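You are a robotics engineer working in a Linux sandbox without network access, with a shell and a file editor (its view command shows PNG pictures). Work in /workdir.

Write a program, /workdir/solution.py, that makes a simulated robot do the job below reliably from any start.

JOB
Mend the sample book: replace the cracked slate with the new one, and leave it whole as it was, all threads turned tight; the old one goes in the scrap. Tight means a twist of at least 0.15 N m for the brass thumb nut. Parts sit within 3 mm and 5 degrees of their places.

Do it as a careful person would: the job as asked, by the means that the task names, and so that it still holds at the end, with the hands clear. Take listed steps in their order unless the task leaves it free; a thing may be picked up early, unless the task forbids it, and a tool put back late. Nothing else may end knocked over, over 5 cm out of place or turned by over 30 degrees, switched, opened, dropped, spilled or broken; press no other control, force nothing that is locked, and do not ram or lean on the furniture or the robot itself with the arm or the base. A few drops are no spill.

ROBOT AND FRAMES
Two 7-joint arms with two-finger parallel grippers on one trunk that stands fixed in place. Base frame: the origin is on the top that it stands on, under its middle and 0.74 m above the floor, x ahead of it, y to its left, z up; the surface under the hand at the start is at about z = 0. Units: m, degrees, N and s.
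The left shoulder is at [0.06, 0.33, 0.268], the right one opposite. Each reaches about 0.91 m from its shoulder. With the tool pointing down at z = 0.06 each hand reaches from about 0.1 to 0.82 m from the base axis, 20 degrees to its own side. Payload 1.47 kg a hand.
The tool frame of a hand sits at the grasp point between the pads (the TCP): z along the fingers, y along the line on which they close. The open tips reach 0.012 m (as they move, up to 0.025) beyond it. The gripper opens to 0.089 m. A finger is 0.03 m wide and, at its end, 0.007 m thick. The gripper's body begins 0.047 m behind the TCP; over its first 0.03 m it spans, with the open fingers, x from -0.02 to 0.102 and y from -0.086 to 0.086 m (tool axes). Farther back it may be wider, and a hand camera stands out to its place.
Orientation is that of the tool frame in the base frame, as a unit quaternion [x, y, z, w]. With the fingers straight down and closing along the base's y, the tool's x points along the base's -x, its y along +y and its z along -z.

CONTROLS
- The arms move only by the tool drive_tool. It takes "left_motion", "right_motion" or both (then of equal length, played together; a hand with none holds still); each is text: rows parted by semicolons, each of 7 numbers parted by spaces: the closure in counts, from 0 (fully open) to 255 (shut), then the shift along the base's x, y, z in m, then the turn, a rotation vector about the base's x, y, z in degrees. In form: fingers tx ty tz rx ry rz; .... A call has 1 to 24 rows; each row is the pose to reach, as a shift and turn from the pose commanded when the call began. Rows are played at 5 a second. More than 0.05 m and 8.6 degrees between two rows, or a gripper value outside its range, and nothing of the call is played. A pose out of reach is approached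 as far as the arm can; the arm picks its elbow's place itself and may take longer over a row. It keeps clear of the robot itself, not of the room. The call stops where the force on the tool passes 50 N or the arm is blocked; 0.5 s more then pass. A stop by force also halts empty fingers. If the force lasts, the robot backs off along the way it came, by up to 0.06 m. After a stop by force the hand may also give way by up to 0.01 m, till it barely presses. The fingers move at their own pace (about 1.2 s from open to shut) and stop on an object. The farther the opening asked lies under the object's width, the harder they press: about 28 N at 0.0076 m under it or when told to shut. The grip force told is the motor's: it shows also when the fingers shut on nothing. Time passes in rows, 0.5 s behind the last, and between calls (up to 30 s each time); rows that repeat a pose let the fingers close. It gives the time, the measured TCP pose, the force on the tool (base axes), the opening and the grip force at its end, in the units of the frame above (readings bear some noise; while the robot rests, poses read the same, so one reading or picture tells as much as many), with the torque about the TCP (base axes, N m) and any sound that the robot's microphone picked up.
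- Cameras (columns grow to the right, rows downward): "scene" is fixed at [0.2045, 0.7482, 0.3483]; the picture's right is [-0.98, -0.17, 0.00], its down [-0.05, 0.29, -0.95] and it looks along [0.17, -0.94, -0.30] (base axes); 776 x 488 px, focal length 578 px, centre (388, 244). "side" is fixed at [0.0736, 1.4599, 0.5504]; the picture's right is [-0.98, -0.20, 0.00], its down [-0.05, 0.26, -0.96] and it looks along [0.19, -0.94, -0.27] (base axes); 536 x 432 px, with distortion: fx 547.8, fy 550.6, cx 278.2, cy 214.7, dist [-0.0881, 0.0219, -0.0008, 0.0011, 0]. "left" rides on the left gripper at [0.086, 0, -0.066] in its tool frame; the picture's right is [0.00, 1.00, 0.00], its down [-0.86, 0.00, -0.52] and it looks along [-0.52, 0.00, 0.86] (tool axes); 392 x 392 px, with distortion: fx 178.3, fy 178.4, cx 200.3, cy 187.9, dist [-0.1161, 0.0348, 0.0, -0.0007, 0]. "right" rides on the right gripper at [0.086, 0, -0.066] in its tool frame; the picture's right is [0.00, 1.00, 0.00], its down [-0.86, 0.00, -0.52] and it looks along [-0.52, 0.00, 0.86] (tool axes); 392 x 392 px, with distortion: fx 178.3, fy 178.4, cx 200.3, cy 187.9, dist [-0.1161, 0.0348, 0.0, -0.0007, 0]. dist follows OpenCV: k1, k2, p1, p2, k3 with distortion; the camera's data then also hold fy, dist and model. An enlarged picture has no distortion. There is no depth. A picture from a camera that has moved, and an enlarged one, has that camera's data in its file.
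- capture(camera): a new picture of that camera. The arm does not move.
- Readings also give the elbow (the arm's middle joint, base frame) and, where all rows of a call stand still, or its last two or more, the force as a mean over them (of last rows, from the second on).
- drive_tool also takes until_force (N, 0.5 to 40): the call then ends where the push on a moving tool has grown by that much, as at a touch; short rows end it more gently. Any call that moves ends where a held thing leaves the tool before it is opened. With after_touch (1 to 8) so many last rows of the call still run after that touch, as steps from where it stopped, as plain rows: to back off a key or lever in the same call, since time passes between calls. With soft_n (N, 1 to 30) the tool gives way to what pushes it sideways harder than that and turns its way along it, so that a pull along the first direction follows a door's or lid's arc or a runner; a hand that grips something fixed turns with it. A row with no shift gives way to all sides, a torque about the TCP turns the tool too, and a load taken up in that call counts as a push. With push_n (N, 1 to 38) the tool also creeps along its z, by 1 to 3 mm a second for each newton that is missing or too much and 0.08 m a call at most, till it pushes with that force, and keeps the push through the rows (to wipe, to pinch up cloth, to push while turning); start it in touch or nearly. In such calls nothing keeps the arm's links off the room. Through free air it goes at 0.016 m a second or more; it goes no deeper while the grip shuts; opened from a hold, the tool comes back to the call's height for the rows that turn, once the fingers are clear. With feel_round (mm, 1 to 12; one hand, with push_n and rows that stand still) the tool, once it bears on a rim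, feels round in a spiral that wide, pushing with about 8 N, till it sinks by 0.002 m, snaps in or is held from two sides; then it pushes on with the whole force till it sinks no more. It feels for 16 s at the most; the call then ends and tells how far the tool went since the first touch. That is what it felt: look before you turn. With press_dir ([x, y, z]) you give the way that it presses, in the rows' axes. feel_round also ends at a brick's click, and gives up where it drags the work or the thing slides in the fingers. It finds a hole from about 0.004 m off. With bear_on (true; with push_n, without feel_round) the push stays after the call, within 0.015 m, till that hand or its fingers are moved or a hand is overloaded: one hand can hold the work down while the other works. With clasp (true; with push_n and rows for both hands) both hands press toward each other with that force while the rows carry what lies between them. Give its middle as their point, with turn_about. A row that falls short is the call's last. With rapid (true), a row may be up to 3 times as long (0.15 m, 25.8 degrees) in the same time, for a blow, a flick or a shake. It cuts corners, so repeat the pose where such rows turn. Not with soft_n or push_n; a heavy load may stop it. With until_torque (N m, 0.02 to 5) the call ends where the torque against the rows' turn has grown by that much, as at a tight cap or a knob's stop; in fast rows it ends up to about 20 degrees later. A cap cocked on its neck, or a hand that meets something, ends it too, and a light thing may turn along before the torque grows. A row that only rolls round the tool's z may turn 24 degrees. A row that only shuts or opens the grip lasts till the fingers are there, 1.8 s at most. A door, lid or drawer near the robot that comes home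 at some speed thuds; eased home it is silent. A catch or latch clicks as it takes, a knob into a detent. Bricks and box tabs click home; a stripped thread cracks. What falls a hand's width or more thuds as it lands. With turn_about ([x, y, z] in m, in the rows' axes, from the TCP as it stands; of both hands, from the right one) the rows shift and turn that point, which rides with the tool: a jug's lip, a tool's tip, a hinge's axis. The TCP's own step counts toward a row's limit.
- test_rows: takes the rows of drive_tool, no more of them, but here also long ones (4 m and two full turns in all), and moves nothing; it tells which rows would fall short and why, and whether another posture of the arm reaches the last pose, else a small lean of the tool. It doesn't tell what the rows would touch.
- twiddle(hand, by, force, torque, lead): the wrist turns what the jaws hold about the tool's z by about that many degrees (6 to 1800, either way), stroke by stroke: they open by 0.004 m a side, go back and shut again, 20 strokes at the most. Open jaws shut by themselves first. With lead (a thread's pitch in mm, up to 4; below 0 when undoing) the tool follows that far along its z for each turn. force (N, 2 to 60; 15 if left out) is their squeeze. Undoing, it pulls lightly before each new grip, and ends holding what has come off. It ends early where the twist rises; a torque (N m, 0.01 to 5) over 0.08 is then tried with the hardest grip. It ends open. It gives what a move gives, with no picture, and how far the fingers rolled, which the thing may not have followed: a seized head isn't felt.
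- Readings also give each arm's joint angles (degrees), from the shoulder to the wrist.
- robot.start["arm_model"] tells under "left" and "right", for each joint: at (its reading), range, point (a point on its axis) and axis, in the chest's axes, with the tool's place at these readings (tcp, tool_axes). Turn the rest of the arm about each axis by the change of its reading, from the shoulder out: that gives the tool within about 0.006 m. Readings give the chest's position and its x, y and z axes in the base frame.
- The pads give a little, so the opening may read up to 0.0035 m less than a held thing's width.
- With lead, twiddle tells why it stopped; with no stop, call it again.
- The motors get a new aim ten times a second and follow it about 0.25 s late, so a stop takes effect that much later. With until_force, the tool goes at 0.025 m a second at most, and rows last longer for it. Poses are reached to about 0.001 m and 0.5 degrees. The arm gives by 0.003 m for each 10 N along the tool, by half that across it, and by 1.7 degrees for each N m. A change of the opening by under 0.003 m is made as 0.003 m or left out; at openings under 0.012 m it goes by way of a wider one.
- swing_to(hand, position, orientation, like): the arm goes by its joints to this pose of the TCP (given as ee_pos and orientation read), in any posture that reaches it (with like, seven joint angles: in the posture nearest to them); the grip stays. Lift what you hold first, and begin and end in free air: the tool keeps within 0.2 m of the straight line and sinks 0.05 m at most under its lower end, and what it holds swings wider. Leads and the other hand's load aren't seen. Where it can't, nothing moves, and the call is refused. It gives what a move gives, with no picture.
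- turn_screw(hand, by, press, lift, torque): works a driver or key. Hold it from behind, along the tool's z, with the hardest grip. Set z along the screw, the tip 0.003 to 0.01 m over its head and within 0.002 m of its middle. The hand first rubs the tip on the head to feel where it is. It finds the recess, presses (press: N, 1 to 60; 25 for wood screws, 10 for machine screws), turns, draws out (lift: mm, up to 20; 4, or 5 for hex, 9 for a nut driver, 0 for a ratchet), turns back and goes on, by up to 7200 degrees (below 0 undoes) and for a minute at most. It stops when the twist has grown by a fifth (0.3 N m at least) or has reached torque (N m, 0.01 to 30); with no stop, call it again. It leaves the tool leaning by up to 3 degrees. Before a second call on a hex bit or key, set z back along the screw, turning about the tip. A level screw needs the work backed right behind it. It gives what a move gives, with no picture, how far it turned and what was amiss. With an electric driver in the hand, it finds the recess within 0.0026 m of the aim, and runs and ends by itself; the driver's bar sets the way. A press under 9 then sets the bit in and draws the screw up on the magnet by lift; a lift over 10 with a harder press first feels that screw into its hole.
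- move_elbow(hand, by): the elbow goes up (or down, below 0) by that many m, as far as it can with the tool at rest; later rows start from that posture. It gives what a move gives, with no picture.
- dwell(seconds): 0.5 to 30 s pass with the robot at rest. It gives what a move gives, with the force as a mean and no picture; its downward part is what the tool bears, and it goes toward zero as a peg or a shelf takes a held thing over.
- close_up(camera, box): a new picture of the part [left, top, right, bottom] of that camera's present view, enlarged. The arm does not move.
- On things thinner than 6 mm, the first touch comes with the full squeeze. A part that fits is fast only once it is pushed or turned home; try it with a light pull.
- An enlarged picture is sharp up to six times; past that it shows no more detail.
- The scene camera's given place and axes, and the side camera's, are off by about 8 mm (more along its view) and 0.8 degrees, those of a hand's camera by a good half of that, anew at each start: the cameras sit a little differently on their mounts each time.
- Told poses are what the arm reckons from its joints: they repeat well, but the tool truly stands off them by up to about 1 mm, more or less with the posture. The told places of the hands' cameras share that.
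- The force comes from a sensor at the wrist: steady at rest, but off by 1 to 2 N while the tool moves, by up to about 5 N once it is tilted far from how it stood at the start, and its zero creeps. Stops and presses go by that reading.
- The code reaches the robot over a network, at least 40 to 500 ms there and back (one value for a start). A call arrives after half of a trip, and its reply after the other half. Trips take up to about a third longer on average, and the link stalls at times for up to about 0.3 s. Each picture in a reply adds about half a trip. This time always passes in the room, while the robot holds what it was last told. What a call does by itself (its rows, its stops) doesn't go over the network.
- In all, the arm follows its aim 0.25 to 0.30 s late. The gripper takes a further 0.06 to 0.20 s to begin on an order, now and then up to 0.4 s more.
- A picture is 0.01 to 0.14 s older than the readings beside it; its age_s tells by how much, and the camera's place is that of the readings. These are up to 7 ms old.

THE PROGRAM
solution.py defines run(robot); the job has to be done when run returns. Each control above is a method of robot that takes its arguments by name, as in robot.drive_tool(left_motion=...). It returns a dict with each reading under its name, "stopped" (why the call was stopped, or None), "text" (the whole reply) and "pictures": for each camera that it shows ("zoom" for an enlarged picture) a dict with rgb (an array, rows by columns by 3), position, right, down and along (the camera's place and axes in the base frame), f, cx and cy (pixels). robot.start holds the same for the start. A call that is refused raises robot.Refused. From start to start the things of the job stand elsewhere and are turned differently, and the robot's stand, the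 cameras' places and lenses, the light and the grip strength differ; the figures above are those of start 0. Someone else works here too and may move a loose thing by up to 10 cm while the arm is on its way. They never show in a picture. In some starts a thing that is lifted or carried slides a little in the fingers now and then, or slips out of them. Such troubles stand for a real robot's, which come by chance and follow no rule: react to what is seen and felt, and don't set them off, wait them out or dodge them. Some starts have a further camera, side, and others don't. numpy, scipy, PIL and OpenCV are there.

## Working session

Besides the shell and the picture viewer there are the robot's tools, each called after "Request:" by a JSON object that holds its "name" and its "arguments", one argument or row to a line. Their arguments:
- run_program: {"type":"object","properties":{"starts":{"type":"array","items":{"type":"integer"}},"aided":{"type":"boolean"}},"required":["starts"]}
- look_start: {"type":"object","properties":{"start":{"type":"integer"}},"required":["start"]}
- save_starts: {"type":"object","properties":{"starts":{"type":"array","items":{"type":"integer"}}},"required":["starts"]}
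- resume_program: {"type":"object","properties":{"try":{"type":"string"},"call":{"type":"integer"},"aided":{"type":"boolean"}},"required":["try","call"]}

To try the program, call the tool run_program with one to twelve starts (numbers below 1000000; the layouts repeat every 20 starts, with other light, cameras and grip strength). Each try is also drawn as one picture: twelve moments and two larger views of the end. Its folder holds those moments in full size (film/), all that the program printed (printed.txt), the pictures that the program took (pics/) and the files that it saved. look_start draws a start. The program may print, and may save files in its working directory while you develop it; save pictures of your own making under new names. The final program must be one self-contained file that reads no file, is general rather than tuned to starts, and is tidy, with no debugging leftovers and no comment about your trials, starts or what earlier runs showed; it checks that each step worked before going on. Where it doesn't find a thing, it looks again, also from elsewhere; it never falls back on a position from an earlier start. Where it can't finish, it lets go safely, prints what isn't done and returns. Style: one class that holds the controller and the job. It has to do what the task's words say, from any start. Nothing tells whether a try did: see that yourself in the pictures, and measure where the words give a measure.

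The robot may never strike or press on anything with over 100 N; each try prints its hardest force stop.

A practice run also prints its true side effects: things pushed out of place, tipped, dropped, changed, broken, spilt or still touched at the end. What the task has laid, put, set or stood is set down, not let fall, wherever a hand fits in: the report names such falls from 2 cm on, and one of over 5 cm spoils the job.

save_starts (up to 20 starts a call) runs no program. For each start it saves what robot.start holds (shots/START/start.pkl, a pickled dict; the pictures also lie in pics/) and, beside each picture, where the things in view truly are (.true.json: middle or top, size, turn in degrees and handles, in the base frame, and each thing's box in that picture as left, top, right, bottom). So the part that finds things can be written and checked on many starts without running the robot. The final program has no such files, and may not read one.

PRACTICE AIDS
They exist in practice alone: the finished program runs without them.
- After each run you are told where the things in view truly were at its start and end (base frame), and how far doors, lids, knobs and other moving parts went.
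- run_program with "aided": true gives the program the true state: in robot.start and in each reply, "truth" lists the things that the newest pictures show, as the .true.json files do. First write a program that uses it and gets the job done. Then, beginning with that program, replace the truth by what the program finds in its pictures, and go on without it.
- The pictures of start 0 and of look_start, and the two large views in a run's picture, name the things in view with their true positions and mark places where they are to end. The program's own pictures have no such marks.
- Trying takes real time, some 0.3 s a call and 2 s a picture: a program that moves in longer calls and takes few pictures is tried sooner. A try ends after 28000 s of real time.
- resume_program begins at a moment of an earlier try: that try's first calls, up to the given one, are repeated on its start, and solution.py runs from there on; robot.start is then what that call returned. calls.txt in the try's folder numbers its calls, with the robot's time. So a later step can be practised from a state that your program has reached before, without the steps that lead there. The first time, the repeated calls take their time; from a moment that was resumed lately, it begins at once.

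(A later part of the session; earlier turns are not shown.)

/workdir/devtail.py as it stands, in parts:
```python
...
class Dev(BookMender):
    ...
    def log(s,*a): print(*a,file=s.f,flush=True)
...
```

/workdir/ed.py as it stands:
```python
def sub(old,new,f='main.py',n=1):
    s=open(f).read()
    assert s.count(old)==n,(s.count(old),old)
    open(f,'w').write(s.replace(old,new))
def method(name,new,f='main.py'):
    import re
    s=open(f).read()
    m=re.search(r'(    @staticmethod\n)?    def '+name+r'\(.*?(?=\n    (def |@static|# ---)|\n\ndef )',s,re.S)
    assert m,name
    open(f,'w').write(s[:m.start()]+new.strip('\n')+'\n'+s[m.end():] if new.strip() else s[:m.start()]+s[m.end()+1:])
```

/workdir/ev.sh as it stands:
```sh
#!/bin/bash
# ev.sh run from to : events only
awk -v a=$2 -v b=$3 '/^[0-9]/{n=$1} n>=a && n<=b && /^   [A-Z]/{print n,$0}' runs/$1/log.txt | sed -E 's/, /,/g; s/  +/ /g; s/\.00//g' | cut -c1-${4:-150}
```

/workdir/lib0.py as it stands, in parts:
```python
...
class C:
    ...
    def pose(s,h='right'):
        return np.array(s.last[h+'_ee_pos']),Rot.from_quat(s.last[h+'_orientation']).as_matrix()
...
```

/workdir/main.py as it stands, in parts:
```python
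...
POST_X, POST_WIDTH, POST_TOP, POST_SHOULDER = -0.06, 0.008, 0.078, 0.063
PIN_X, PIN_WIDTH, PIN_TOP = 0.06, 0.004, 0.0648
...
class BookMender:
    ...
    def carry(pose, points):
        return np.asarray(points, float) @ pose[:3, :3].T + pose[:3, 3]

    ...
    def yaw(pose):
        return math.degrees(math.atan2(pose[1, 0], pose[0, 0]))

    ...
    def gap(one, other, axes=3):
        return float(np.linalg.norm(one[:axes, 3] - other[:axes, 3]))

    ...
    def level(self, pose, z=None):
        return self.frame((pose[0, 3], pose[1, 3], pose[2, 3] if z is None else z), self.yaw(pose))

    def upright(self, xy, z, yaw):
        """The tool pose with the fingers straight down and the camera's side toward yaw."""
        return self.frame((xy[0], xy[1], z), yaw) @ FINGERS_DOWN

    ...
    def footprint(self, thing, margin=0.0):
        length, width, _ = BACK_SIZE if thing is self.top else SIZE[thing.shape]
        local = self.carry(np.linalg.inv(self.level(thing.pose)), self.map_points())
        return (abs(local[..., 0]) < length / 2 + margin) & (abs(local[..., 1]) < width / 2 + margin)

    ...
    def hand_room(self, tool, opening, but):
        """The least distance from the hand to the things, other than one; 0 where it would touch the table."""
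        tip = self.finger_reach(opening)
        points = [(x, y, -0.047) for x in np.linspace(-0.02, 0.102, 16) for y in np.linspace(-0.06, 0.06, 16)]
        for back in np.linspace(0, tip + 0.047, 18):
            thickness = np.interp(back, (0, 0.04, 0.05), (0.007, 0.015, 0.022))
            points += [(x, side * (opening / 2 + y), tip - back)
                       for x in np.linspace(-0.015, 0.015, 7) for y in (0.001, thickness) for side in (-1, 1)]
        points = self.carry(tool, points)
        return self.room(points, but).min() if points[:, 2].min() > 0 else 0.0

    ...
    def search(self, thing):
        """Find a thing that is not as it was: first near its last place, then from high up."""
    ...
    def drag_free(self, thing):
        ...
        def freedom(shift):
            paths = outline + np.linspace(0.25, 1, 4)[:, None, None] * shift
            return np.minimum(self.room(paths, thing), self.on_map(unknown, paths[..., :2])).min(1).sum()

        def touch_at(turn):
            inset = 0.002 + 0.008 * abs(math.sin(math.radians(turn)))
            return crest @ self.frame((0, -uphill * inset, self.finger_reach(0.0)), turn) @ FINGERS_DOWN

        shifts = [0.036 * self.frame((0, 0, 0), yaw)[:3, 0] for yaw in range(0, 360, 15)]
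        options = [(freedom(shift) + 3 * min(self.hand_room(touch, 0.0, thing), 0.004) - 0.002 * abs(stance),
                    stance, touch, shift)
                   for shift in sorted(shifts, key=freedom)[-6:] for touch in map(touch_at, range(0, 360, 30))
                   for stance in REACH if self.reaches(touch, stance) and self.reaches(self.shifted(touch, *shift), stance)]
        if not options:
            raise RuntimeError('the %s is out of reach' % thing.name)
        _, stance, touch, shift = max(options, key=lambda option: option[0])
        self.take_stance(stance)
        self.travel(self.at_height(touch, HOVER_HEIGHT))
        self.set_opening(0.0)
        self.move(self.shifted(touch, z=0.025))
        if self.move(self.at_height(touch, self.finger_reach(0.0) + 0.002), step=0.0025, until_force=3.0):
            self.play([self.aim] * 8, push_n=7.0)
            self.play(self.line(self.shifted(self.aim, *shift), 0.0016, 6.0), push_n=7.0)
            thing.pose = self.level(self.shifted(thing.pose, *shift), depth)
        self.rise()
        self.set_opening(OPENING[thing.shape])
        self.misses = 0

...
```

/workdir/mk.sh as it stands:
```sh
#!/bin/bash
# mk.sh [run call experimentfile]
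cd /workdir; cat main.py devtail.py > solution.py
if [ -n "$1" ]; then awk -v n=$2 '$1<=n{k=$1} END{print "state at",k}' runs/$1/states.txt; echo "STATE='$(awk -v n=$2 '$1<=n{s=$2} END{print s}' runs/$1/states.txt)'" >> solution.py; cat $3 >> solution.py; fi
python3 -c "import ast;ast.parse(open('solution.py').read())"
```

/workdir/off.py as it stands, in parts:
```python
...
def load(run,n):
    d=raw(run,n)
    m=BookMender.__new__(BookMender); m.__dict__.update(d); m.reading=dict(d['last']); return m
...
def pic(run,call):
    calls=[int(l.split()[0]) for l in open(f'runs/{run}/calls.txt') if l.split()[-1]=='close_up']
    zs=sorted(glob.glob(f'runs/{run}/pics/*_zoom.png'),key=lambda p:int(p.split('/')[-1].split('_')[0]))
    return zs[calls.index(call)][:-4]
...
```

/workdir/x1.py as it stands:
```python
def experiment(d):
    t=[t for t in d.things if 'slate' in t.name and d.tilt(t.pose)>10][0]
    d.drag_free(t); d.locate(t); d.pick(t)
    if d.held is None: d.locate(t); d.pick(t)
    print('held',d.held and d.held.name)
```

View /workdir/runs/032_start23/film.png

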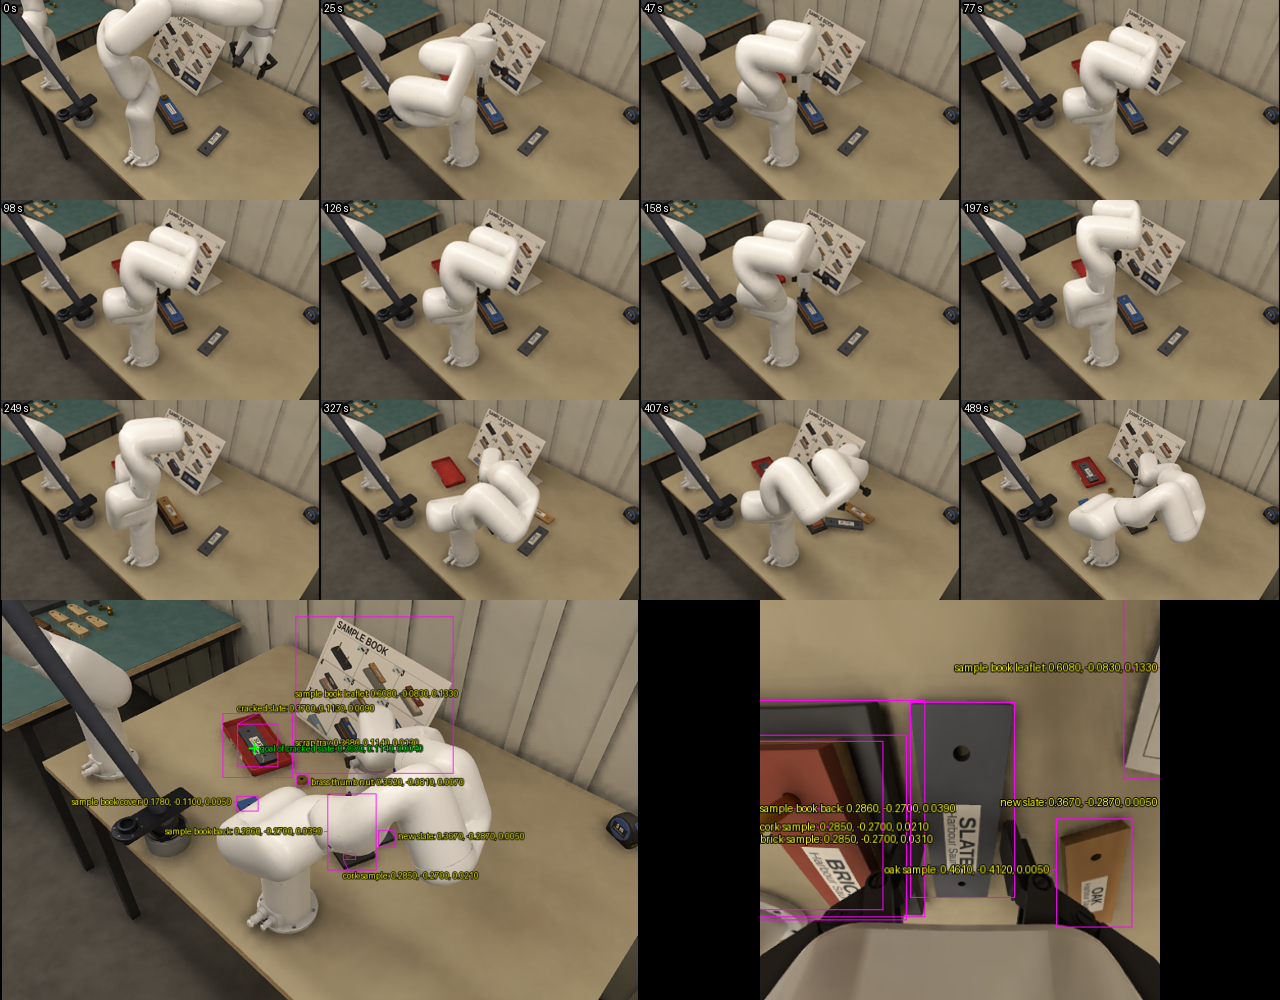

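```bash
cd /workdir && cat > t4.py <<'E'
from off import *
import re
for f in sorted(glob.glob('runs/03[12]_start*/log.txt')):
    run=f.split('/')[1]; L=open(f).read().split('\n'); prev=None
    for i,l in enumerate(L):
        if 'lower_open_hand<pick' in l and 'changed by as much' in l:
            n=int(l.split()[0]); m=load(run,n-1)
            g=re.search(r'\((\S+) (\S+) (\S+) y(\S+) t(\S+),(\S+)\) F (\[[^\]]*\]) M (\[[^\]]*\]) w(\S+)',l).groups()
            T=m.upright((float(g[0])/1e3,float(g[1])/1e3),float(g[2])/1e3,float(g[3])); I=np.linalg.inv(T)
            B=m.level(m.top.pose,0)
            if m.gap(B,T,2)>0.13: continue
            post=m.carry(I@B,(POST_X,0,POST_TOP))*1e3; pin=m.carry(I@B,(PIN_X,0,PIN_TOP))*1e3
            Q=np.linalg.inv(B)@T
            nxt=[x for x in L[i+1:i+3]]
            print(run[4:],n,'w',g[8],'z',g[2],'tilt',g[4],g[5],'inbook',(Q[:2,3]*1e3).round(),round(m.yaw(Q)),'top',round(m.top.pose[2,3]*1e3),'post',post.round(),'pin',pin.round(),g[6].replace(' ',''),g[7].replace(' ',''),'FAIL' if 'RECOVER' in L[i+1] or not L[i+1] else '')
E
python3 t4.py
```

```text
start20 141 w 57.7 z 29.7 tilt 0.26 -0.01 inbook [ -8. -80.] 179 top 56 post [ 53.  79. -48.] pin [-67.  81. -35.] [-0.3,0.4,0.9] [-0.07,-0.02,-0.01] 
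start20 247 w 57.0 z 45.4 tilt -0.34 5.35 inbook [ 61. -68.] 179 top 46 post [121.  67. -33.] pin [  1.  68. -19.] [-0.2,0.8,2.5] [-0.15,0.06,-0.04] FAIL
start20 1102 w 57.7 z 45.6 tilt 0.11 5.68 inbook [-29. -66.] 180 top 36 post [ 32.  66. -32.] pin [-88.  66. -19.] [1.2,0.4,1.3] [-0.17,0.25,-0.03] FAIL
start21 148 w 66.1 z 28.3 tilt -0.35 -0.10 inbook [ 14. -84.] -179 top 56 post [ 74.  84. -50.] pin [-46.  83. -36.] [-0.6,-1.5,0.8] [0.17,-0.06,-0.02] FAIL
start21 231 w 56.8 z 22.3 tilt 0.16 -0.02 inbook [-20. -84.] -173 top 46 post [ 29.  88. -56.] pin [-90.  73. -42.] [-0.4,-0.8,0.6] [0.11,-0.07,0.0] FAIL
start21 1283 w 66.1 z 28.5 tilt 0.32 0.35 inbook [61. 84.] 179 top 36 post [119. -86. -50.] pin [ -1. -84. -36.] [0.5,-0.8,1.6] [0.07,0.18,0.02] FAIL
start21 1491 w 57.1 z 22.5 tilt 0.10 0.24 inbook [-38.  84.] -166 top 46 post [ 41. -76. -56.] pin [ -75. -105.  -42.] [0.9,-0.6,0.7] [0.08,0.1,-0.01] 
start22 143 w 57.5 z 29.8 tilt 0.21 0.15 inbook [ 56. -78.] 179 top 56 post [117.  76. -48.] pin [ -3.  79. -35.] [-0.8,0.1,1.1] [-0.08,-0.06,-0.02] 
start22 170 w 57.5 z 29.6 tilt -0.27 0.18 inbook [ 43. -82.] -178 top 56 post [101.  85. -48.] pin [-19.  82. -35.] [-0.5,-1.1,1.9] [-0.05,-0.04,-0.03] FAIL
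start22 174 w 57.3 z 29.5 tilt 0.11 0.02 inbook [ 44. -82.] -178 top 56 post [101.  85. -48.] pin [-19.  82. -35.] [0.0,-0.6,1.5] [-0.03,0.01,-0.02] FAIL
start22 232 w 56.8 z 29.2 tilt -0.10 0.45 inbook [-94. -81.] -174 top 46 post [-42.  77. -49.] pin [-162.   64.  -36.] [-0.7,0.2,1.3] [-0.07,-0.03,-0.04] FAIL
start24 170 w 57.5 z 29.5 tilt 0.00 0.16 inbook [ -1. -79.] -180 top 56 post [ 58.  79. -48.] pin [-62.  78. -35.] [-0.2,0.0,1.6] [-0.06,-0.04,-0.02] 
start24 192 w 57.5 z 29.3 tilt -0.08 0.24 inbook [-33. -80.] -180 top 56 post [ 27.  80. -49.] pin [-93.  80. -36.] [0.1,0.5,1.5] [-0.05,-0.06,0.01] FAIL
start24 224 w 56.8 z 29.8 tilt -0.16 0.00 inbook [-37. -81.] -180 top 56 post [ 23.  81. -48.] pin [-97.  81. -35.] [0.5,0.5,1.0] [-0.03,-0.04,0.01] FAIL
start24 228 w 57.3 z 29.8 tilt -0.08 0.08 inbook [-36. -81.] -180 top 56 post [ 24.  81. -48.] pin [-96.  81. -35.] [0.8,-0.3,1.7] [-0.01,-0.1,-0.02] FAIL
start24 242 w 57.5 z 30.2 tilt -0.08 -0.08 inbook [ -9. -80.] -180 top 56 post [ 51.  80. -48.] pin [-69.  80. -35.] [0.1,-0.1,-0.4] [0.01,0.02,0.0] FAIL
start24 282 w 57.5 z 29.6 tilt -0.00 -0.16 inbook [-61. -79.] -180 top 56 post [ -1.  79. -48.] pin [-121.   79.  -35.] [-0.1,0.2,1.1] [-0.03,-0.12,0.0] 
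start24 308 w 56.8 z 29.8 tilt 0.08 0.08 inbook [-67. -81.] -180 top 56 post [ -7.  81. -48.] pin [-127.   80.  -35.] [-0.3,0.1,0.3] [-0.04,-0.09,0.0] 
start24 325 w 56.8 z 29.9 tilt 0.09 0.24 inbook [ 10. -80.] 177 top 56 post [ 74.  76. -48.] pin [-46.  83. -35.] [-0.4,-0.3,1.0] [0.0,-0.1,-0.01] 
start24 367 w 56.8 z 29.8 tilt 0.16 -0.00 inbook [-2. 81.] 180 top 46 post [ 58. -81. -48.] pin [-62. -80. -35.] [-0.8,-0.4,0.4] [0.01,-0.03,0.01] FAIL
start24 371 w 56.8 z 29.9 tilt -0.09 -0.24 inbook [-2. 81.] -180 top 46 post [ 58. -81. -48.] pin [-62. -82. -35.] [-1.1,-0.3,0.4] [-0.03,-0.07,0.01] FAIL
start23 286 w 56.8 z 29.7 tilt 0.22 -0.12 inbook [-12.  81.] 180 top 36 post [ 48. -82. -48.] pin [-72. -81. -35.] [-0.5,0.4,1.4] [-0.06,-0.06,0.01] FAIL
```

```bash
cd /workdir && cat > e.py <<'E'
from ed import *
sub("np.interp(back, (0, 0.04, 0.05), (0.007, 0.015, 0.022))","np.interp(back, (0.005, 0.007, 0.04, 0.05), (0.007, 0.0155, 0.0155, 0.022))")
sub("shifts = [0.036 * self","shifts = [0.045 * self")
sub("*shift), 0.0016, 6.0)","*shift), 0.0019, 6.0)")
E
python3 e.py; ./ev.sh 031_start22 350 360 | head -5;  ./mk.sh 031_start22 356 x1.py
```

```text
356 SILHOUETTE new slate (294.0 -241.9 22.0 y19.30 t0.01,45.83) 53 truth [0.294,-0.241,0.022] -161.0 49
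356 REFINED (294.5 -241.4 21.3 y-160.84 t0.13,-43.50) 49 inverted False
356 NOTE new slate (295.7 -245.0 24.6 y-160.84 t0.13,-43.50) moved 44.5 truth [0.294,-0.241,0.022] -161.0 49
356 GRIP new slate None
356 DRAG new slate (295.7 -245.0 24.6 y-160.84 t0.13,-43.50)
state at 356
```

Request:
{"name": "resume_program", "arguments": {
  "try": "031_start22",
  "call": 356,
  "aided": true
}}

```text
start 22: the program ran to its end; ended at 684 s after 18 calls; force stops 0; side effects: book slate is still touched; picture: runs/033_start22/film.png
truly, at the start (base frame, m): sample book back middle [0.255, -0.207, 0.039], turned -160.0 degrees; cork sample middle [0.255, -0.207, 0.021], turned -160.0 degrees; brick sample middle [0.255, -0.207, 0.031], turned -160.0 degrees; new slate middle [0.282, -0.39, 0.005], turned 108.0 degrees; oak sample middle [0.255, -0.207, 0.051], turned -160.0 degrees; sample book cover middle [0.255, -0.207, 0.061], turned -160.0 degrees; brass thumb nut middle [0.312, -0.187, 0.073], turned -160.0 degrees; cracked slate middle [0.255, -0.207, 0.041], turned -160.0 degrees; scrap top [0.236, 0.165, 0.004], turned -74.0 degrees; sample book leaflet middle [0.563, -0.027, 0.133], turned -103.0 degrees; scrap tray middle [0.236, 0.165, 0.013], turned -74.0 degrees; tape measure middle [0.63, -0.7, 0.033], turned -115.0 degrees
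truly, at the end (base frame, m): sample book back middle [0.256, -0.208, 0.039], turned -160.0 degrees; cork sample middle [0.256, -0.208, 0.021], turned -160.0 degrees; brick sample middle [0.256, -0.208, 0.031], turned -160.0 degrees; new slate middle [0.31, -0.288, 0.092], turned -163.0 degrees; oak sample middle [0.351, -0.02, 0.005], turned -10.0 degrees; sample book cover middle [0.14, -0.07, 0.005], turned -140.0 degrees; brass thumb nut middle [0.269, -0.069, 0.007], turned -63.0 degrees; cracked slate middle [0.239, 0.166, 0.009], turned 107.0 degrees; scrap top [0.236, 0.165, 0.004], turned -74.0 degrees; sample book leaflet middle [0.563, -0.027, 0.133], turned -103.0 degrees
held new slate
calls 374 time 684.4
```

```bash
cd /workdir && cp main.py main_v5.py && ./mk.sh && echo CHAOS=2 >> solution.py
```

```text
(no output)
```

Request:
{"name": "run_program", "arguments": {
  "starts": [28,29,30,31,32,33],
  "aided": true
}}

```text
start 28: the program ran to its end; ended at 1677 s after 818 calls; force stops 0; side effects: none; picture: runs/034_start28/film.png
truly, at the start (base frame, m): sample book back middle [0.343, -0.161, 0.039], turned -45.0 degrees; cork sample middle [0.343, -0.161, 0.021], turned -45.0 degrees; brick sample middle [0.343, -0.161, 0.031], turned -45.0 degrees; new slate middle [0.204, -0.405, 0.005], turned 64.0 degrees; oak sample middle [0.343, -0.161, 0.051], turned -45.0 degrees; sample book cover middle [0.343, -0.161, 0.061], turned -45.0 degrees; brass thumb nut middle [0.301, -0.119, 0.073], turned -45.0 degrees; cracked slate middle [0.343, -0.161, 0.041], turned -45.0 degrees; scrap top [0.285, 0.159, 0.004], turned -56.0 degrees; scrap tray middle [0.285, 0.159, 0.013], turned -56.0 degrees; sample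 book leaflet middle [0.562, -0.258, 0.133], turned -90.0 degrees
truly, at the end (base frame, m): 
DROP cover lift 128
Trying again: the cover left the fingers
DROP sample lift 169
Trying again: the sample left the fingers
DROP cracked slate lift 214
Trying again: the cracked slate left the fingers
Trying again: the fingers missed the cracked slate
Stopped: a step failed 40 times
Not done: the cracked slate is not in the scrap; the new slate is not in the book; the book is not closed; the nut is not tight
calls 818 time 1676.9

start 29: the program ran to its end; ended at 473 s after 238 calls; force stops 0; side effects: none; picture: runs/034_start29/film.png
truly, at the start (base frame, m): sample book back middle [0.171, -0.083, 0.039], turned -103.0 degrees; cork sample middle [0.171, -0.083, 0.021], turned -103.0 degrees; brick sample middle [0.171, -0.083, 0.031], turned -103.0 degrees; new slate middle [0.361, -0.035, 0.005], turned 179.0 degrees; oak sample middle [0.171, -0.083, 0.051], turned -103.0 degrees; sample book cover middle [0.171, -0.083, 0.061], turned -103.0 degrees; brass thumb nut middle [0.184, -0.024, 0.073], turned -103.0 degrees; cracked slate middle [0.171, -0.083, 0.041], turned -103.0 degrees; scrap top [0.222, 0.202, 0.004], turned -75.0 degrees; sample book leaflet middle [0.599, -0.127, 0.133], turned -88.0 degrees; scrap tray middle [0.222, 0.202, 0.013], turned -75.0 degrees; tape measure middle [0.68, -0.6, 0.033], turned -115.0 degrees
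truly, at the end (base frame, m): sample book back middle [0.17, -0.082, 0.039], turned -103.0 degrees; cork sample middle [0.17, -0.082, 0.021], turned -103.0 degrees; brick sample middle [0.17, -0.082, 0.031], turned -103.0 degrees; new slate middle [0.361, -0.035, 0.005], turned 179.0 degrees; oak sample middle [0.092, -0.082, 0.005], turned -103.0 degrees; sample book cover middle [0.25, -0.188, 0.005], turned -103.0 degrees; brass thumb nut middle [0.341, 0.061, 0.007], turned -18.0 degrees; cracked slate middle [0.17, -0.082, 0.041], turned -103.0 degrees; scrap top [0.222, 0.202, 0.004], turned -75.0 degrees; scrap tray middle [0.222, 0.202, 0.013], turned -75.0 degrees
DROP cover lift 121
Trying again: the cover left the fingers
DROP sample lift 164
Trying again: the sample left the fingers
Trying again: the sample is out of reach
Trying again: the sample is out of reach
Trying again: the sample is out of reach
Trying again: the sample is out of reach
Trying again: the sample is out of reach
Trying again: the sample is out of reach
Trying again: the sample is out of reach
Trying again: the sample is out of reach
Trying again: the sample is out of reach
Trying again: the sample is out of reach
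Trying again: the sample is out of reach
Trying again: the sample is out of reach
Trying again: the sample is out of reach
Trying again: the sample is out of reach
Trying again: the sample is out of reach
Trying again: the sample is out of reach
Trying again: the sample is out of reach
Trying again: the sample is out of reach
Trying again: the sample is out of reach
Trying again: the sample is out of reach
Trying again: the sample is out of reach
Trying again: the sample is out of reach
Trying again: the sample is out of reach
Trying again: the sample is out of reach
Trying again: the sample is out of reach
Trying again: the sample is out of reach
Trying again: the sample is out of reach
Trying again: the sample is out of reach
Trying again: the sample is out of reach
Trying again: the sample is out of reach
Trying again: the sample is out of reach
Trying again: the sample is out of reach
Trying again: the sample is out of reach
Trying again: the sample is out of reach
Trying again: the sample is out of reach
Trying again: the sample is out of reach
Trying again: the sample is out of reach
Trying again: the sample is out of reach
Stopped: a step failed 40 times
Not done: the book is not opened; the cracked slate is not in the scrap; the new slate is not in the book; the book is not closed; the nut is not tight
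calls 238 time 472.4

start 30: the program ran to its end; ended at 2138 s after 1152 calls; force stops 0; side effects: none; picture: runs/034_start30/film.png
truly, at the start (base frame, m): sample book back middle [0.273, -0.231, 0.039], turned -88.0 degrees; cork sample middle [0.273, -0.231, 0.021], turned -88.0 degrees; brick sample middle [0.273, -0.231, 0.031], turned -88.0 degrees; new slate middle [0.318, -0.397, 0.005], turned -8.0 degrees; oak sample middle [0.273, -0.231, 0.051], turned -88.0 degrees; sample book cover middle [0.273, -0.231, 0.061], turned -88.0 degrees; brass thumb nut middle [0.271, -0.171, 0.073], turned -88.0 degrees; cracked slate middle [0.273, -0.231, 0.041], turned -88.0 degrees; scrap top [0.513, 0.05, 0.004], turned -99.0 degrees; scrap tray middle [0.513, 0.05, 0.013], turned -99.0 degrees; sample book leaflet middle [0.555, -0.314, 0.133], turned -99.0 degrees
truly, at the end (base frame, m): sample book back middle [0.271, -0.232, 0.039], turned -88.0 degrees; cork sample middle [0.271, -0.232, 0.021], turned -88.0 degrees; brick sample middle [0.271, -0.232, 0.031], turned -88.0 degrees; new slate middle [0.283, -0.483, 0.005], turned -50.0 degrees; oak sample middle [0.25, -0.499, 0.014], turned 0.0 degrees; sample book cover middle [0.382, -0.399, 0.005], turned -90.0 degrees; brass thumb nut middle [0.27, -0.041, 0.007], turned -4.0 degrees; cracked slate middle [0.271, -0.232, 0.041], turned -88.0 degrees; scrap top [0.513, 0.05, 0.004], turned -99.0 degrees; sample book leaflet middle [0.555, -0.314, 0.133], turned -99.0 degrees
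DROP cover lift 121
Trying again: the cover left the fingers
DROP sample lift 209
Trying again: the sample left the fingers
Stopped: a step failed 40 times
Not done: the book is not opened; the cracked slate is not in the scrap; the new slate is not in the book; the book is not closed; the nut is not tight
calls 1152 time 2137.6

start 31: the program ran to its end; ended at 1152 s after 514 calls; force stops 0; side effects: book slate cracked was dropped, not set down; picture: runs/034_start31/film.png
truly, at the start (base frame, m): sample book back middle [0.267, -0.083, 0.039], turned -49.0 degrees; cork sample middle [0.267, -0.083, 0.021], turned -49.0 degrees; brick sample middle [0.267, -0.083, 0.031], turned -49.0 degrees; new slate middle [0.359, -0.281, 0.005], turned -163.0 degrees; oak sample middle [0.267, -0.083, 0.051], turned -49.0 degrees; sample book cover middle [0.267, -0.083, 0.061], turned -49.0 degrees; brass thumb nut middle [0.227, -0.038, 0.073], turned -49.0 degrees; cracked slate middle [0.267, -0.083, 0.041], turned -49.0 degrees; scrap top [0.441, 0.083, 0.004], turned -89.0 degrees; scrap tray middle [0.441, 0.083, 0.013], turned -89.0 degrees; sample book leaflet middle [0.621, 0.015, 0.133], turned -89.0 degrees
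truly, at the end (base frame, m): 
DROP cover lift 128
Trying again: the cover left the fingers
DROP sample lift 176
Trying again: the sample left the fingers
DROP cracked slate lift 209
Trying again: the cracked slate left the fingers
Trying again: the fingers met something on the way to the cracked slate
Trying again: the fingers met something on the way to the cracked slate
Trying again: the fingers met something on the way to the cracked slate
Trying again: the fingers met something on the way to the cracked slate
Trying again: the fingers met something on the way to the cracked slate
Trying again: the fingers met something on the way to the cracked slate
Trying again: the fingers met something on the way to the cracked slate
Trying again: the fingers met something on the way to the cracked slate
Trying again: the fingers met something on the way to the cracked slate
Trying again: the fingers met something on the way to the cracked slate
Trying again: the fingers met something on the way to the cracked slate
Trying again: the fingers met something on the way to the cracked slate
Trying again: the fingers met something on the way to the cracked slate
Trying again: the fingers met something on the way to the cracked slate
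Trying again: the fingers met something on the way to the cracked slate
Trying again: the fingers met something on the way to the cracked slate
Trying again: the fingers met something on the way to the cracked slate
Trying again: the fingers met something on the way to the cracked slate
Trying again: the fingers met something on the way to the cracked slate
Trying again: the fingers met something on the way to the cracked slate
Trying again: the fingers met something on the way to the cracked slate
Trying again: the fingers met something on the way to the cracked slate
Trying again: the fingers met something on the way to the cracked slate
Trying again: the fingers met something on the way to the cracked slate
Trying again: the fingers met something on the way to the cracked slate
Trying again: the fingers met something on the way to the cracked slate
Trying again: the fingers met something on the way to the cracked slate
Stopped: a step failed 40 times
Not done: the cracked slate is not in the scrap; the new slate is not in the book; the book is not closed; the nut is not tight
calls 514 time 1151.3

start 32: the program ran to its end; ended at 2760 s after 1180 calls; force stops 0; side effects: none; picture: runs/034_start32/film.png
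truly, at the start (base frame, m): sample book back middle [0.3, -0.147, 0.039], turned -51.0 degrees; cork sample middle [0.3, -0.147, 0.021], turned -51.0 degrees; brick sample middle [0.3, -0.147, 0.031], turned -51.0 degrees; new slate middle [0.423, -0.333, 0.005], turned -163.0 degrees; oak sample middle [0.3, -0.147, 0.051], turned -51.0 degrees; sample book cover middle [0.3, -0.147, 0.061], turned -51.0 degrees; brass thumb nut middle [0.263, -0.1, 0.073], turned -51.0 degrees; cracked slate middle [0.3, -0.147, 0.041], turned -51.0 degrees; scrap top [0.252, 0.202, 0.004], turned -111.0 degrees; sample book leaflet middle [0.58, 0.035, 0.133], turned -95.0 degrees; scrap tray middle [0.252, 0.202, 0.013], turned -111.0 degrees; tape measure middle [0.68, -0.6, 0.033], turned -115.0 degrees
truly, at the end (base frame, m): sample book back middle [0.302, -0.147, 0.039], turned -51.0 degrees; cork sample middle [0.302, -0.147, 0.021], turned -51.0 degrees; brick sample middle [0.302, -0.147, 0.031], turned -51.0 degrees; new slate middle [0.131, -0.233, 0.005], turned -39.0 degrees; oak sample middle [0.378, -0.005, 0.005], turned -49.0 degrees; sample book cover middle [0.404, 0.053, 0.005], turned -49.0 degrees; brass thumb nut middle [0.181, 0.001, 0.007], turned 37.0 degrees; cracked slate middle [0.249, 0.203, 0.009], turned -111.0 degrees; scrap top [0.252, 0.202, 0.004], turned -111.0 degrees; scrap tray middle [0.252, 0.202, 0.013], turned -111.0 degrees; sample book leaflet middle [0.58, 0.035, 0.133], turned -95.0 degrees
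DROP cover lift 138
Trying again: the cover left the fingers
DROP sample lift 177
Trying again: the sample left the fingers
DROP cracked slate lift 207
Trying again: the cracked slate left the fingers
DROP new slate post 676
Trying again: the new slate left the fingers
Trying again: the arm fell short of its aim
Trying again: the arm fell short of its aim
Trying again: the new slate left the fingers
Trying again: the fingers met something on the way to the new slate
Trying again: the new slate is out of reach
Trying again: the new slate is out of reach
Trying again: the new slate is out of reach
Trying again: the new slate is out of reach
Trying again: the new slate is out of reach
Trying again: the new slate is out of reach
Trying again: the new slate is out of reach
Trying again: the new slate is out of reach
Trying again: the new slate is out of reach
Trying again: the new slate is out of reach
Trying again: the new slate is out of reach
Trying again: the new slate is out of reach
Trying again: the new slate is out of reach
Trying again: the new slate is out of reach
Trying again: the new slate is out of reach
Trying again: the new slate is out of reach
Trying again: the new slate is out of reach
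Trying again: the new slate is out of reach
Trying again: the new slate is out of reach
Trying again: the new slate is out of reach
Trying again: the new slate is out of reach
Trying again: the new slate is out of reach
Trying again: the new slate is out of reach
Trying again: the new slate is out of reach
Trying again: the new slate is out of reach
Trying again: the new slate is out of reach
Trying again: the new slate is out of reach
Stopped: a step failed 40 times
Not done: the new slate is not in the book; the book is not closed; the nut is not tight
calls 1180 time 2759.2

start 33: the program ran to its end; ended at 1996 s after 990 calls; force stops 0; side effects: none; picture: runs/034_start33/film.png
truly, at the start (base frame, m): sample book back middle [0.356, -0.184, 0.039], turned -78.0 degrees; cork sample middle [0.356, -0.184, 0.021], turned -78.0 degrees; brick sample middle [0.356, -0.184, 0.031], turned -78.0 degrees; new slate middle [0.42, -0.467, 0.005], turned -73.0 degrees; oak sample middle [0.356, -0.184, 0.051], turned -78.0 degrees; sample book cover middle [0.356, -0.184, 0.061], turned -78.0 degrees; brass thumb nut middle [0.344, -0.125, 0.073], turned -78.0 degrees; cracked slate middle [0.356, -0.184, 0.041], turned -78.0 degrees; scrap top [0.178, 0.078, 0.004], turned -72.0 degrees; sample book leaflet middle [0.571, -0.039, 0.133], turned -43.0 degrees
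truly, at the end (base frame, m): sample book back middle [0.357, -0.187, 0.039], turned -77.0 degrees; cork sample middle [0.357, -0.187, 0.021], turned -78.0 degrees; brick sample middle [0.358, -0.187, 0.031], turned -77.0 degrees; new slate middle [0.357, -0.186, 0.041], turned -77.0 degrees; oak sample middle [0.358, -0.187, 0.051], turned -77.0 degrees; sample book cover middle [0.357, -0.187, 0.061], turned -77.0 degrees; brass thumb nut middle [0.344, -0.128, 0.073], turned 148.0 degrees; cracked slate middle [0.178, 0.077, 0.009], turned 108.0 degrees; scrap top [0.178, 0.078, 0.004], turned -72.0 degrees; sample book leaflet middle [0.607, -0.008, 0.133], turned -44.0 degrees; scrap tray middle [0.178, 0.078, 0.013], turned -72.0 degrees
DROP cover lift 123
Trying again: the cover left the fingers
DROP sample lift 171
Trying again: the sample left the fingers
DROP cracked slate lift 192
Trying again: the cracked slate left the fingers
DROP new slate post 240
Trying again: the new slate left the fingers
DROP new slate post 324
Trying again: the new slate left the fingers
Trying again: the fingers met something on the way to the new slate
Trying again: the fingers met something on the way to the sample
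Trying again: the fingers met something on the way to the sample
Trying again: the fingers met something on the way to the sample
Trying again: the fingers met something on the way to the sample
Trying again: the fingers met something on the way to the sample
DROP sample post 501
Trying again: the sample left the fingers
DROP sample post 547
Trying again: the sample left the fingers
Trying again: the cover has shifted in the fingers
DROP cover post 701
Trying again: the cover left the fingers
DROP cover post 727
Trying again: the cover left the fingers
DROP thumb nut post 827
Trying again: the thumb nut left the fingers
DROP thumb nut post 847
Trying again: the thumb nut left the fingers
The book is mended.
calls 990 time 1996.2
```

```bash
cd /workdir; ./ev.sh 034_start28 213 330 150 | grep -v -E "SILH|REFINED|RECOV" | head -24; echo; ./ev.sh 034_start30 208 330 150 | grep -v -E "SILH|REFINED|RECOV" | head -24; echo; ./ev.sh 034_start31 208 270 150 | grep -v -E "RECOV" | head -20
```

```text
214 DROP cracked slate lift [-15. 21.]
223 NOTE cracked slate (372.6 -101.7 18.4 y-45 t-0,0) moved 55.7 truth [0.345,-0.16,0.041] -45.0 0
223 GRIP cracked slate None
223 DRAG cracked slate (372.6 -101.7 18.4 y-45 t-0,0)
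240 NOTE cracked slate (373.1 -101.6 21.0 y-44.97 t-0.50,-4.41) moved 44.8 truth [0.345,-0.16,0.041] -45.0 0
240 GRIP cracked slate None
240 DRAG cracked slate (373.1 -101.6 21.0 y-44.97 t-0.50,-4.41)
257 NOTE cracked slate (372.8 -101.2 19.8 y-44.95 t-0.50,-4.67) moved 44.6 truth [0.345,-0.16,0.041] -45.0 0
257 GRIP cracked slate None
257 DRAG cracked slate (372.8 -101.2 19.8 y-44.95 t-0.50,-4.67)
273 NOTE cracked slate (371.4 -100.0 19.7 y-44.75 t0.14,-3.40) moved 43.5 truth [0.345,-0.16,0.041] -45.0 0
273 GRIP cracked slate None
273 DRAG cracked slate (371.4 -100.0 19.7 y-44.75 t0.14,-3.40)
289 NOTE cracked slate (370.0 -99.1 19.4 y-44.84 t-0.26,-3.75) moved 43.8 truth [0.345,-0.16,0.041] -45.0 0
289 GRIP cracked slate None
289 DRAG cracked slate (370.0 -99.1 19.4 y-44.84 t-0.26,-3.75)
305 NOTE cracked slate (370.3 -98.9 20.1 y-44.92 t-0.47,-4.21) moved 44.8 truth [0.345,-0.16,0.041] -45.0 0
305 GRIP cracked slate None
305 DRAG cracked slate (370.3 -98.9 20.1 y-44.92 t-0.47,-4.21)
321 NOTE cracked slate (370.4 -98.8 20.6 y-44.82 t-0.07,-4.32) moved 45.0 truth [0.345,-0.16,0.041] -45.0 0
321 GRIP cracked slate None
321 DRAG cracked slate (370.4 -98.8 20.6 y-44.82 t-0.07,-4.32)

209 DROP sample lift [14. 7.]
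220 NOTE sample (338.4 -216.4 18.5 y-87.77 t1.25,13.88) moved 53.6 truth [0.34,-0.216,0.014] -88.0 163
220 GRIP sample None
220 DRAG sample (338.4 -216.4 18.5 y-87.77 t1.25,13.88)
240 NOTE sample (336.6 -249.1 19.5 y92.41 t-0.49,-6.02) moved 12.4 truth [0.338,-0.249,0.014] -88.0 174
240 GRIP sample None
240 DRAG sample (336.6 -249.1 19.5 y92.41 t-0.49,-6.02)
257 NOTE sample (340.9 -279.7 17.0 y93.44 t-1.09,-14.11) moved 15.1 truth [0.343,-0.28,0.013] -87.0 164
257 GRIP sample None
257 DRAG sample (340.9 -279.7 17.0 y93.44 t-1.09,-14.11)
276 NOTE sample (339.3 -308.8 17.2 y92.60 t-0.50,-14.30) moved 15.9 truth [0.341,-0.309,0.012] -88.0 165
276 GRIP sample None
276 DRAG sample (339.3 -308.8 17.2 y92.60 t-0.50,-14.30)
295 NOTE sample (339.9 -339.7 16.4 y90.63 t-0.30,-15.52) moved 14.2 truth [0.342,-0.34,0.012] -90.0 164
295 GRIP sample None
295 DRAG sample (339.9 -339.7 16.4 y90.63 t-0.30,-15.52)
314 NOTE sample (342.9 -368.8 15.9 y91.19 t-0.24,-16.66) moved 16.1 truth [0.345,-0.369,0.012] -89.0 164
314 GRIP sample None
314 DRAG sample (342.9 -368.8 15.9 y91.19 t-0.24,-16.66)

209 DROP cracked slate lift [14. 7.]
218 NOTE cracked slate (299.4 -37.6 23.3 y-49.22 t0.20,-4.86) moved 45.2 truth [0.266,-0.084,0.041] -48.0 0
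218 GRIP cracked slate None
218 DRAG cracked slate (299.4 -37.6 23.3 y-49.22 t0.20,-4.86)
229 NOTE cracked slate (275.5 -33.6 18.7 y-45.95 t1.25,-2.58) moved 21.5 truth [0.266,-0.084,0.041] -48.0 0
231 NOTE cracked slate (273.1 -32.0 23.3 y-45.92 t1.02,-5.68) moved 2.9 truth [0.266,-0.084,0.041] -48.0 0
231 GRIP cracked slate None
231 DRAG cracked slate (273.1 -32.0 23.3 y-45.92 t1.02,-5.68)
241 NOTE cracked slate (249.0 -35.8 10.0 y-31.22 t-0,0) moved 23.9 truth [0.266,-0.084,0.041] -48.0 0
244 NOTE cracked slate (248.4 -35.0 10.0 y-31.24 t-0,0) moved 1.0 truth [0.266,-0.084,0.041] -48.0 0
244 GRIP cracked slate None
244 DRAG cracked slate (248.4 -35.0 10.0 y-31.24 t-0,0)
253 NOTE cracked slate (240.2 -39.7 10.0 y-31.59 t-0,0) moved 35.5 truth [0.266,-0.084,0.041] -48.0 0
255 NOTE cracked slate (239.6 -39.3 10.0 y-31.78 t-0,0) moved 0.6 truth [0.266,-0.084,0.041] -48.0 0
255 GRIP cracked slate None
255 DRAG cracked slate (239.6 -39.3 10.0 y-31.78 t-0,0)
264 NOTE cracked slate (230.8 -52.7 10.0 y-27.84 t-0,0) moved 29.1 truth [0.266,-0.084,0.041] -48.0 0
266 NOTE cracked slate (230.6 -52.8 10.0 y-27.90 t-0,0) moved 0.2 truth [0.266,-0.084,0.041] -48.0 0
266 GRIP cracked slate None
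266 DRAG cracked slate (230.6 -52.8 10.0 y-27.90 t-0,0)
```

```bash
cd /workdir && cat > t5.py <<'E'
from off import *
import sys
def mapim(m,thing,k=4):
    im=np.dstack([m.free*120+60]*3).astype(np.uint8); im[m.tall]=(40,40,120)
    for t,c in zip(m.things,[(200,100,0),(0,160,0),(0,0,200),(0,200,200),(200,0,200),(100,200,100),(200,200,0)]):
        if t.pose is not None: im[m.footprint(t)]=c if t is not thing else (255,255,255)
    return cv2.resize(im[::-1,::-1],None,fx=k,fy=k,interpolation=cv2.INTER_NEAREST)
if __name__=='__main__':
    ims=[]
    for run,n,name in (('034_start30',220,'sample'),('034_start31',218,'cracked slate'),('034_start31',266,'cracked slate')):
        m=load(run,n); t=[t for t in m.things if t.name==name and t is not m.top][0]
        ims.append(mapim(m,t,2))
    cv2.imwrite('v/a.png',np.hstack(ims))
E
python3 t5.py
```

```text
(no output)
```

View /workdir/v/a.png

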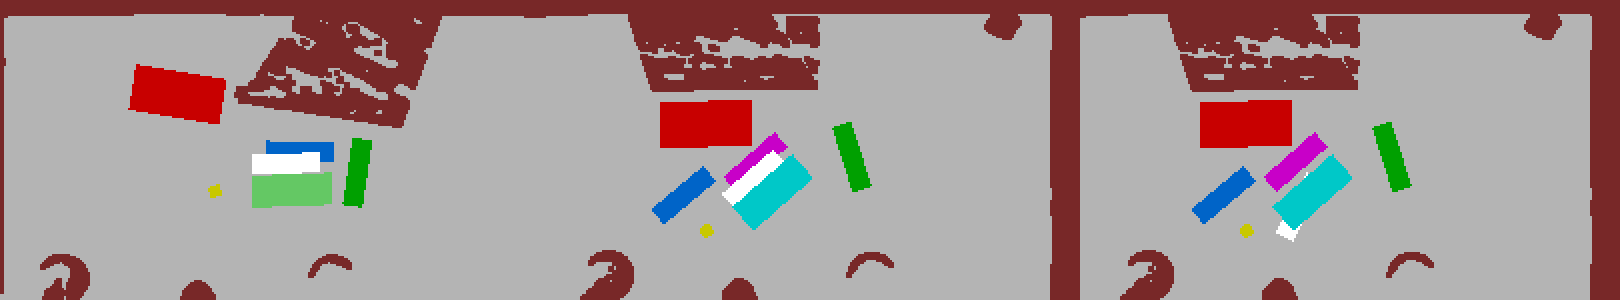

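```bash
cd /workdir && ./ev.sh 034_start31 266 330 150 | grep -v -E "RECOV" | head -14; python3 -c "
import cv2,numpy as np,glob
from off import pic
ims=[cv2.resize(cv2.imread(pic('034_start31',k)+'.png'),(392,392)) for k in (218,231,244,266)]
cv2.imwrite('v/a.png',np.hstack(ims))"
```

```text
266 NOTE cracked slate (230.6 -52.8 10.0 y-27.90 t-0,0) moved 0.2 truth [0.266,-0.084,0.041] -48.0 0
266 GRIP cracked slate None
266 DRAG cracked slate (230.6 -52.8 10.0 y-27.90 t-0,0)
275 NOTE cracked slate (228.9 -65.0 10.0 y-28.85 t-0,0) moved 32.8 truth [0.266,-0.084,0.041] -48.0 0
277 NOTE cracked slate (229.1 -65.0 10.0 y-29.11 t-0,0) moved 0.2 truth [0.266,-0.084,0.041] -48.0 0
277 GRIP cracked slate None
277 DRAG cracked slate (229.1 -65.0 10.0 y-29.11 t-0,0)
285 NOTE cracked slate (231.3 -83.9 10.0 y-29.88 t-0,0) moved 26.2 truth [0.266,-0.084,0.041] -48.0 0
287 NOTE cracked slate (230.7 -83.2 10.0 y-29.94 t-0,0) moved 0.9 truth [0.266,-0.084,0.041] -48.0 0
287 GRIP cracked slate None
287 DRAG cracked slate (230.7 -83.2 10.0 y-29.94 t-0,0)
299 NOTE cracked slate (234.3 -101.6 10.0 y-29.14 t-0,0) moved 26.9 truth [0.266,-0.084,0.041] -48.0 0
301 NOTE cracked slate (234.0 -101.3 10.0 y-29.26 t-0,0) moved 0.4 truth [0.266,-0.084,0.041] -48.0 0
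301 GRIP cracked slate None
```

View /workdir/v/a.png

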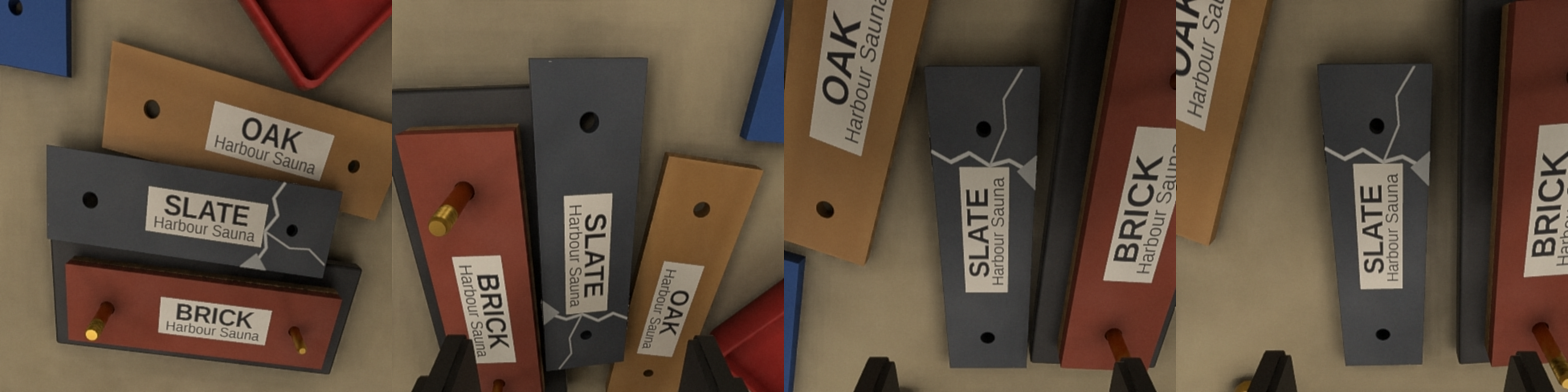

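```bash
cd /workdir && ./ev.sh 034_start32 205 900 130 | grep -v -E "SILH|REFINED|RECOV|GRIP.*None|DRAG" | sed -E 's/truth.*//; s/cracked slate/cs/; s/new slate/ns/' | awk 'NR<=6 || NR>=22' | head -48; grep -E "out of reach" runs/034_start32/log.txt | cut -c1-330 | head -3
```

```text
207 DROP cs lift [ 19. -11.]
218 NOTE cs (360.5 -125.4 23.8 y-51.13 t-0.30,-6.72) moved 52.3 
238 NOTE cs (358.2 -88.6 19.3 y-50.20 t0.35,19.48) moved 8.5 
258 NOTE cs (333.5 -52.5 18.2 y-49.98 t0.16,17.35) moved 3.6 
277 NOTE cs (361.4 -85.3 18.3 y-50.20 t0.16,15.62) moved 4.1 
297 NOTE cs (337.8 -49.2 17.3 y-50.16 t0.11,16.30) moved 3.0 
611 NOTE cs (331.3 -73.2 10.9 y-47.29 t-0.72,-3.06) moved 4.4 
631 NOTE cs (320.9 -31.3 10.0 y-46.47 t-0,0) moved 2.1 
631 GRIP cs (0,'(-60.0 0.0 14.5 y180 t0,0)',0.066)
640 NOTE scrap tray (250.1 203.0 26.0 y69.07 t0,0) moved 6.5 
658 NOTE cs (248.2 202.8 15.8 y69.50 t0,0) moved 0.6 
661 NOTE scrap tray (250.8 202.3 26.0 y68.98 t0,0) moved 1.0 
663 NOTE ns (421.8 -332.6 10.0 y-163.31 t-0,0) moved 3.9 
663 GRIP ns (0,'(0.0 0.0 14.5 y180 t0,0)',0.066)
673 NOTE sample (301.0 -147.2 36.0 y-50.99 t-0,0) moved 0.8 
676 DROP ns post [-33. 29.]
689 NOTE ns (258.9 -125.0 61.5 y-43.60 t-0.54,52.68) moved 11.8 
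708 NOTE ns (225.2 -155.8 19.5 y-49.84 t0.26,18.51) moved 2.2 
708 GRIP ns (0,'(-60.0 0.0 14.5 y180 t-0,0)',0.066)
726 NOTE ns (225.2 -155.9 19.3 y-49.78 t0.39,18.55) moved 0.2 
749 NOTE ns (206.4 -172.8 10.0 y-45.16 t-0,0) moved 19.8 
749 GRIP ns (1,'(0.0 -0.0 14.5 y180 t0,0)',0.057)
760 SPOT ns (150.0 -190.0 10.0 y-59.77 t-0,0)
781 NOTE ns (150.1 -189.7 10.0 y-60.02 t-0,0) moved 0.6 
781 GRIP ns (1,'(60.0 -0.0 14.5 y180 t0,0)',0.066)
800 NOTE ns (150.3 -189.6 10.0 y-59.96 t-0,0) moved 0.2 
800 GRIP ns (1,'(15.0 0.0 14.5 y180 t0,0)',0.066)
811 SPOT ns (150.0 -190.0 10.0 y-50.62 t-0,0)
831 NOTE ns (150.6 -189.9 10.0 y-49.38 t-0,0) moved 0.8 
831 GRIP ns (1,'(15.0 -0.0 14.5 y180 t0,0)',0.066)
855 NOTE ns (146.7 -192.9 10.0 y-48.96 t-0,0) moved 4.7 
855 GRIP ns (1,'(15.0 0.0 14.5 y180 t0,0)',0.066)
866 SPOT ns (150.0 -190.0 10.0 y-49.93 t-0,0)
886 NOTE ns (150.8 -191.0 10.0 y-50.04 t-0,0) moved 0.8 
886 GRIP ns (1,'(15.0 -0.0 14.5 y180 t0,0)',0.066)
897 SPOT ns (140.0 -190.0 10.0 y-39.98 t-0,0)
711 1628s lower_open_hand<pick (178.0 -117.4 69.6 y130.23 t-0.09,18.36) F [-0.2, -0.4, -0.3] M [0.05, -0.06, 0.0] w66.0 q [110, -79, -71, 181, -90, 74, -15] {'right hand out of reach, approached as far as the arm can': "row 5 (row 5: the arm would meet the robot's body; short by 0.015 m and 0.0 degrees)"}
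785 1822s travel<lower_open_hand (181.2 -243.0 142.4 y118.66 t-0.37,-0.18) F [-0.3, -0.8, 0.0] M [0.09, -0.07, -0.01] w88.4 q [2, -30, 23, 158, -166, -51, 74] {'right hand out of reach, approached as far as the arm can': "row 16 (row 16: the arm would meet the robot's body; short by 0.004 m and 1.0 degrees)"}
```

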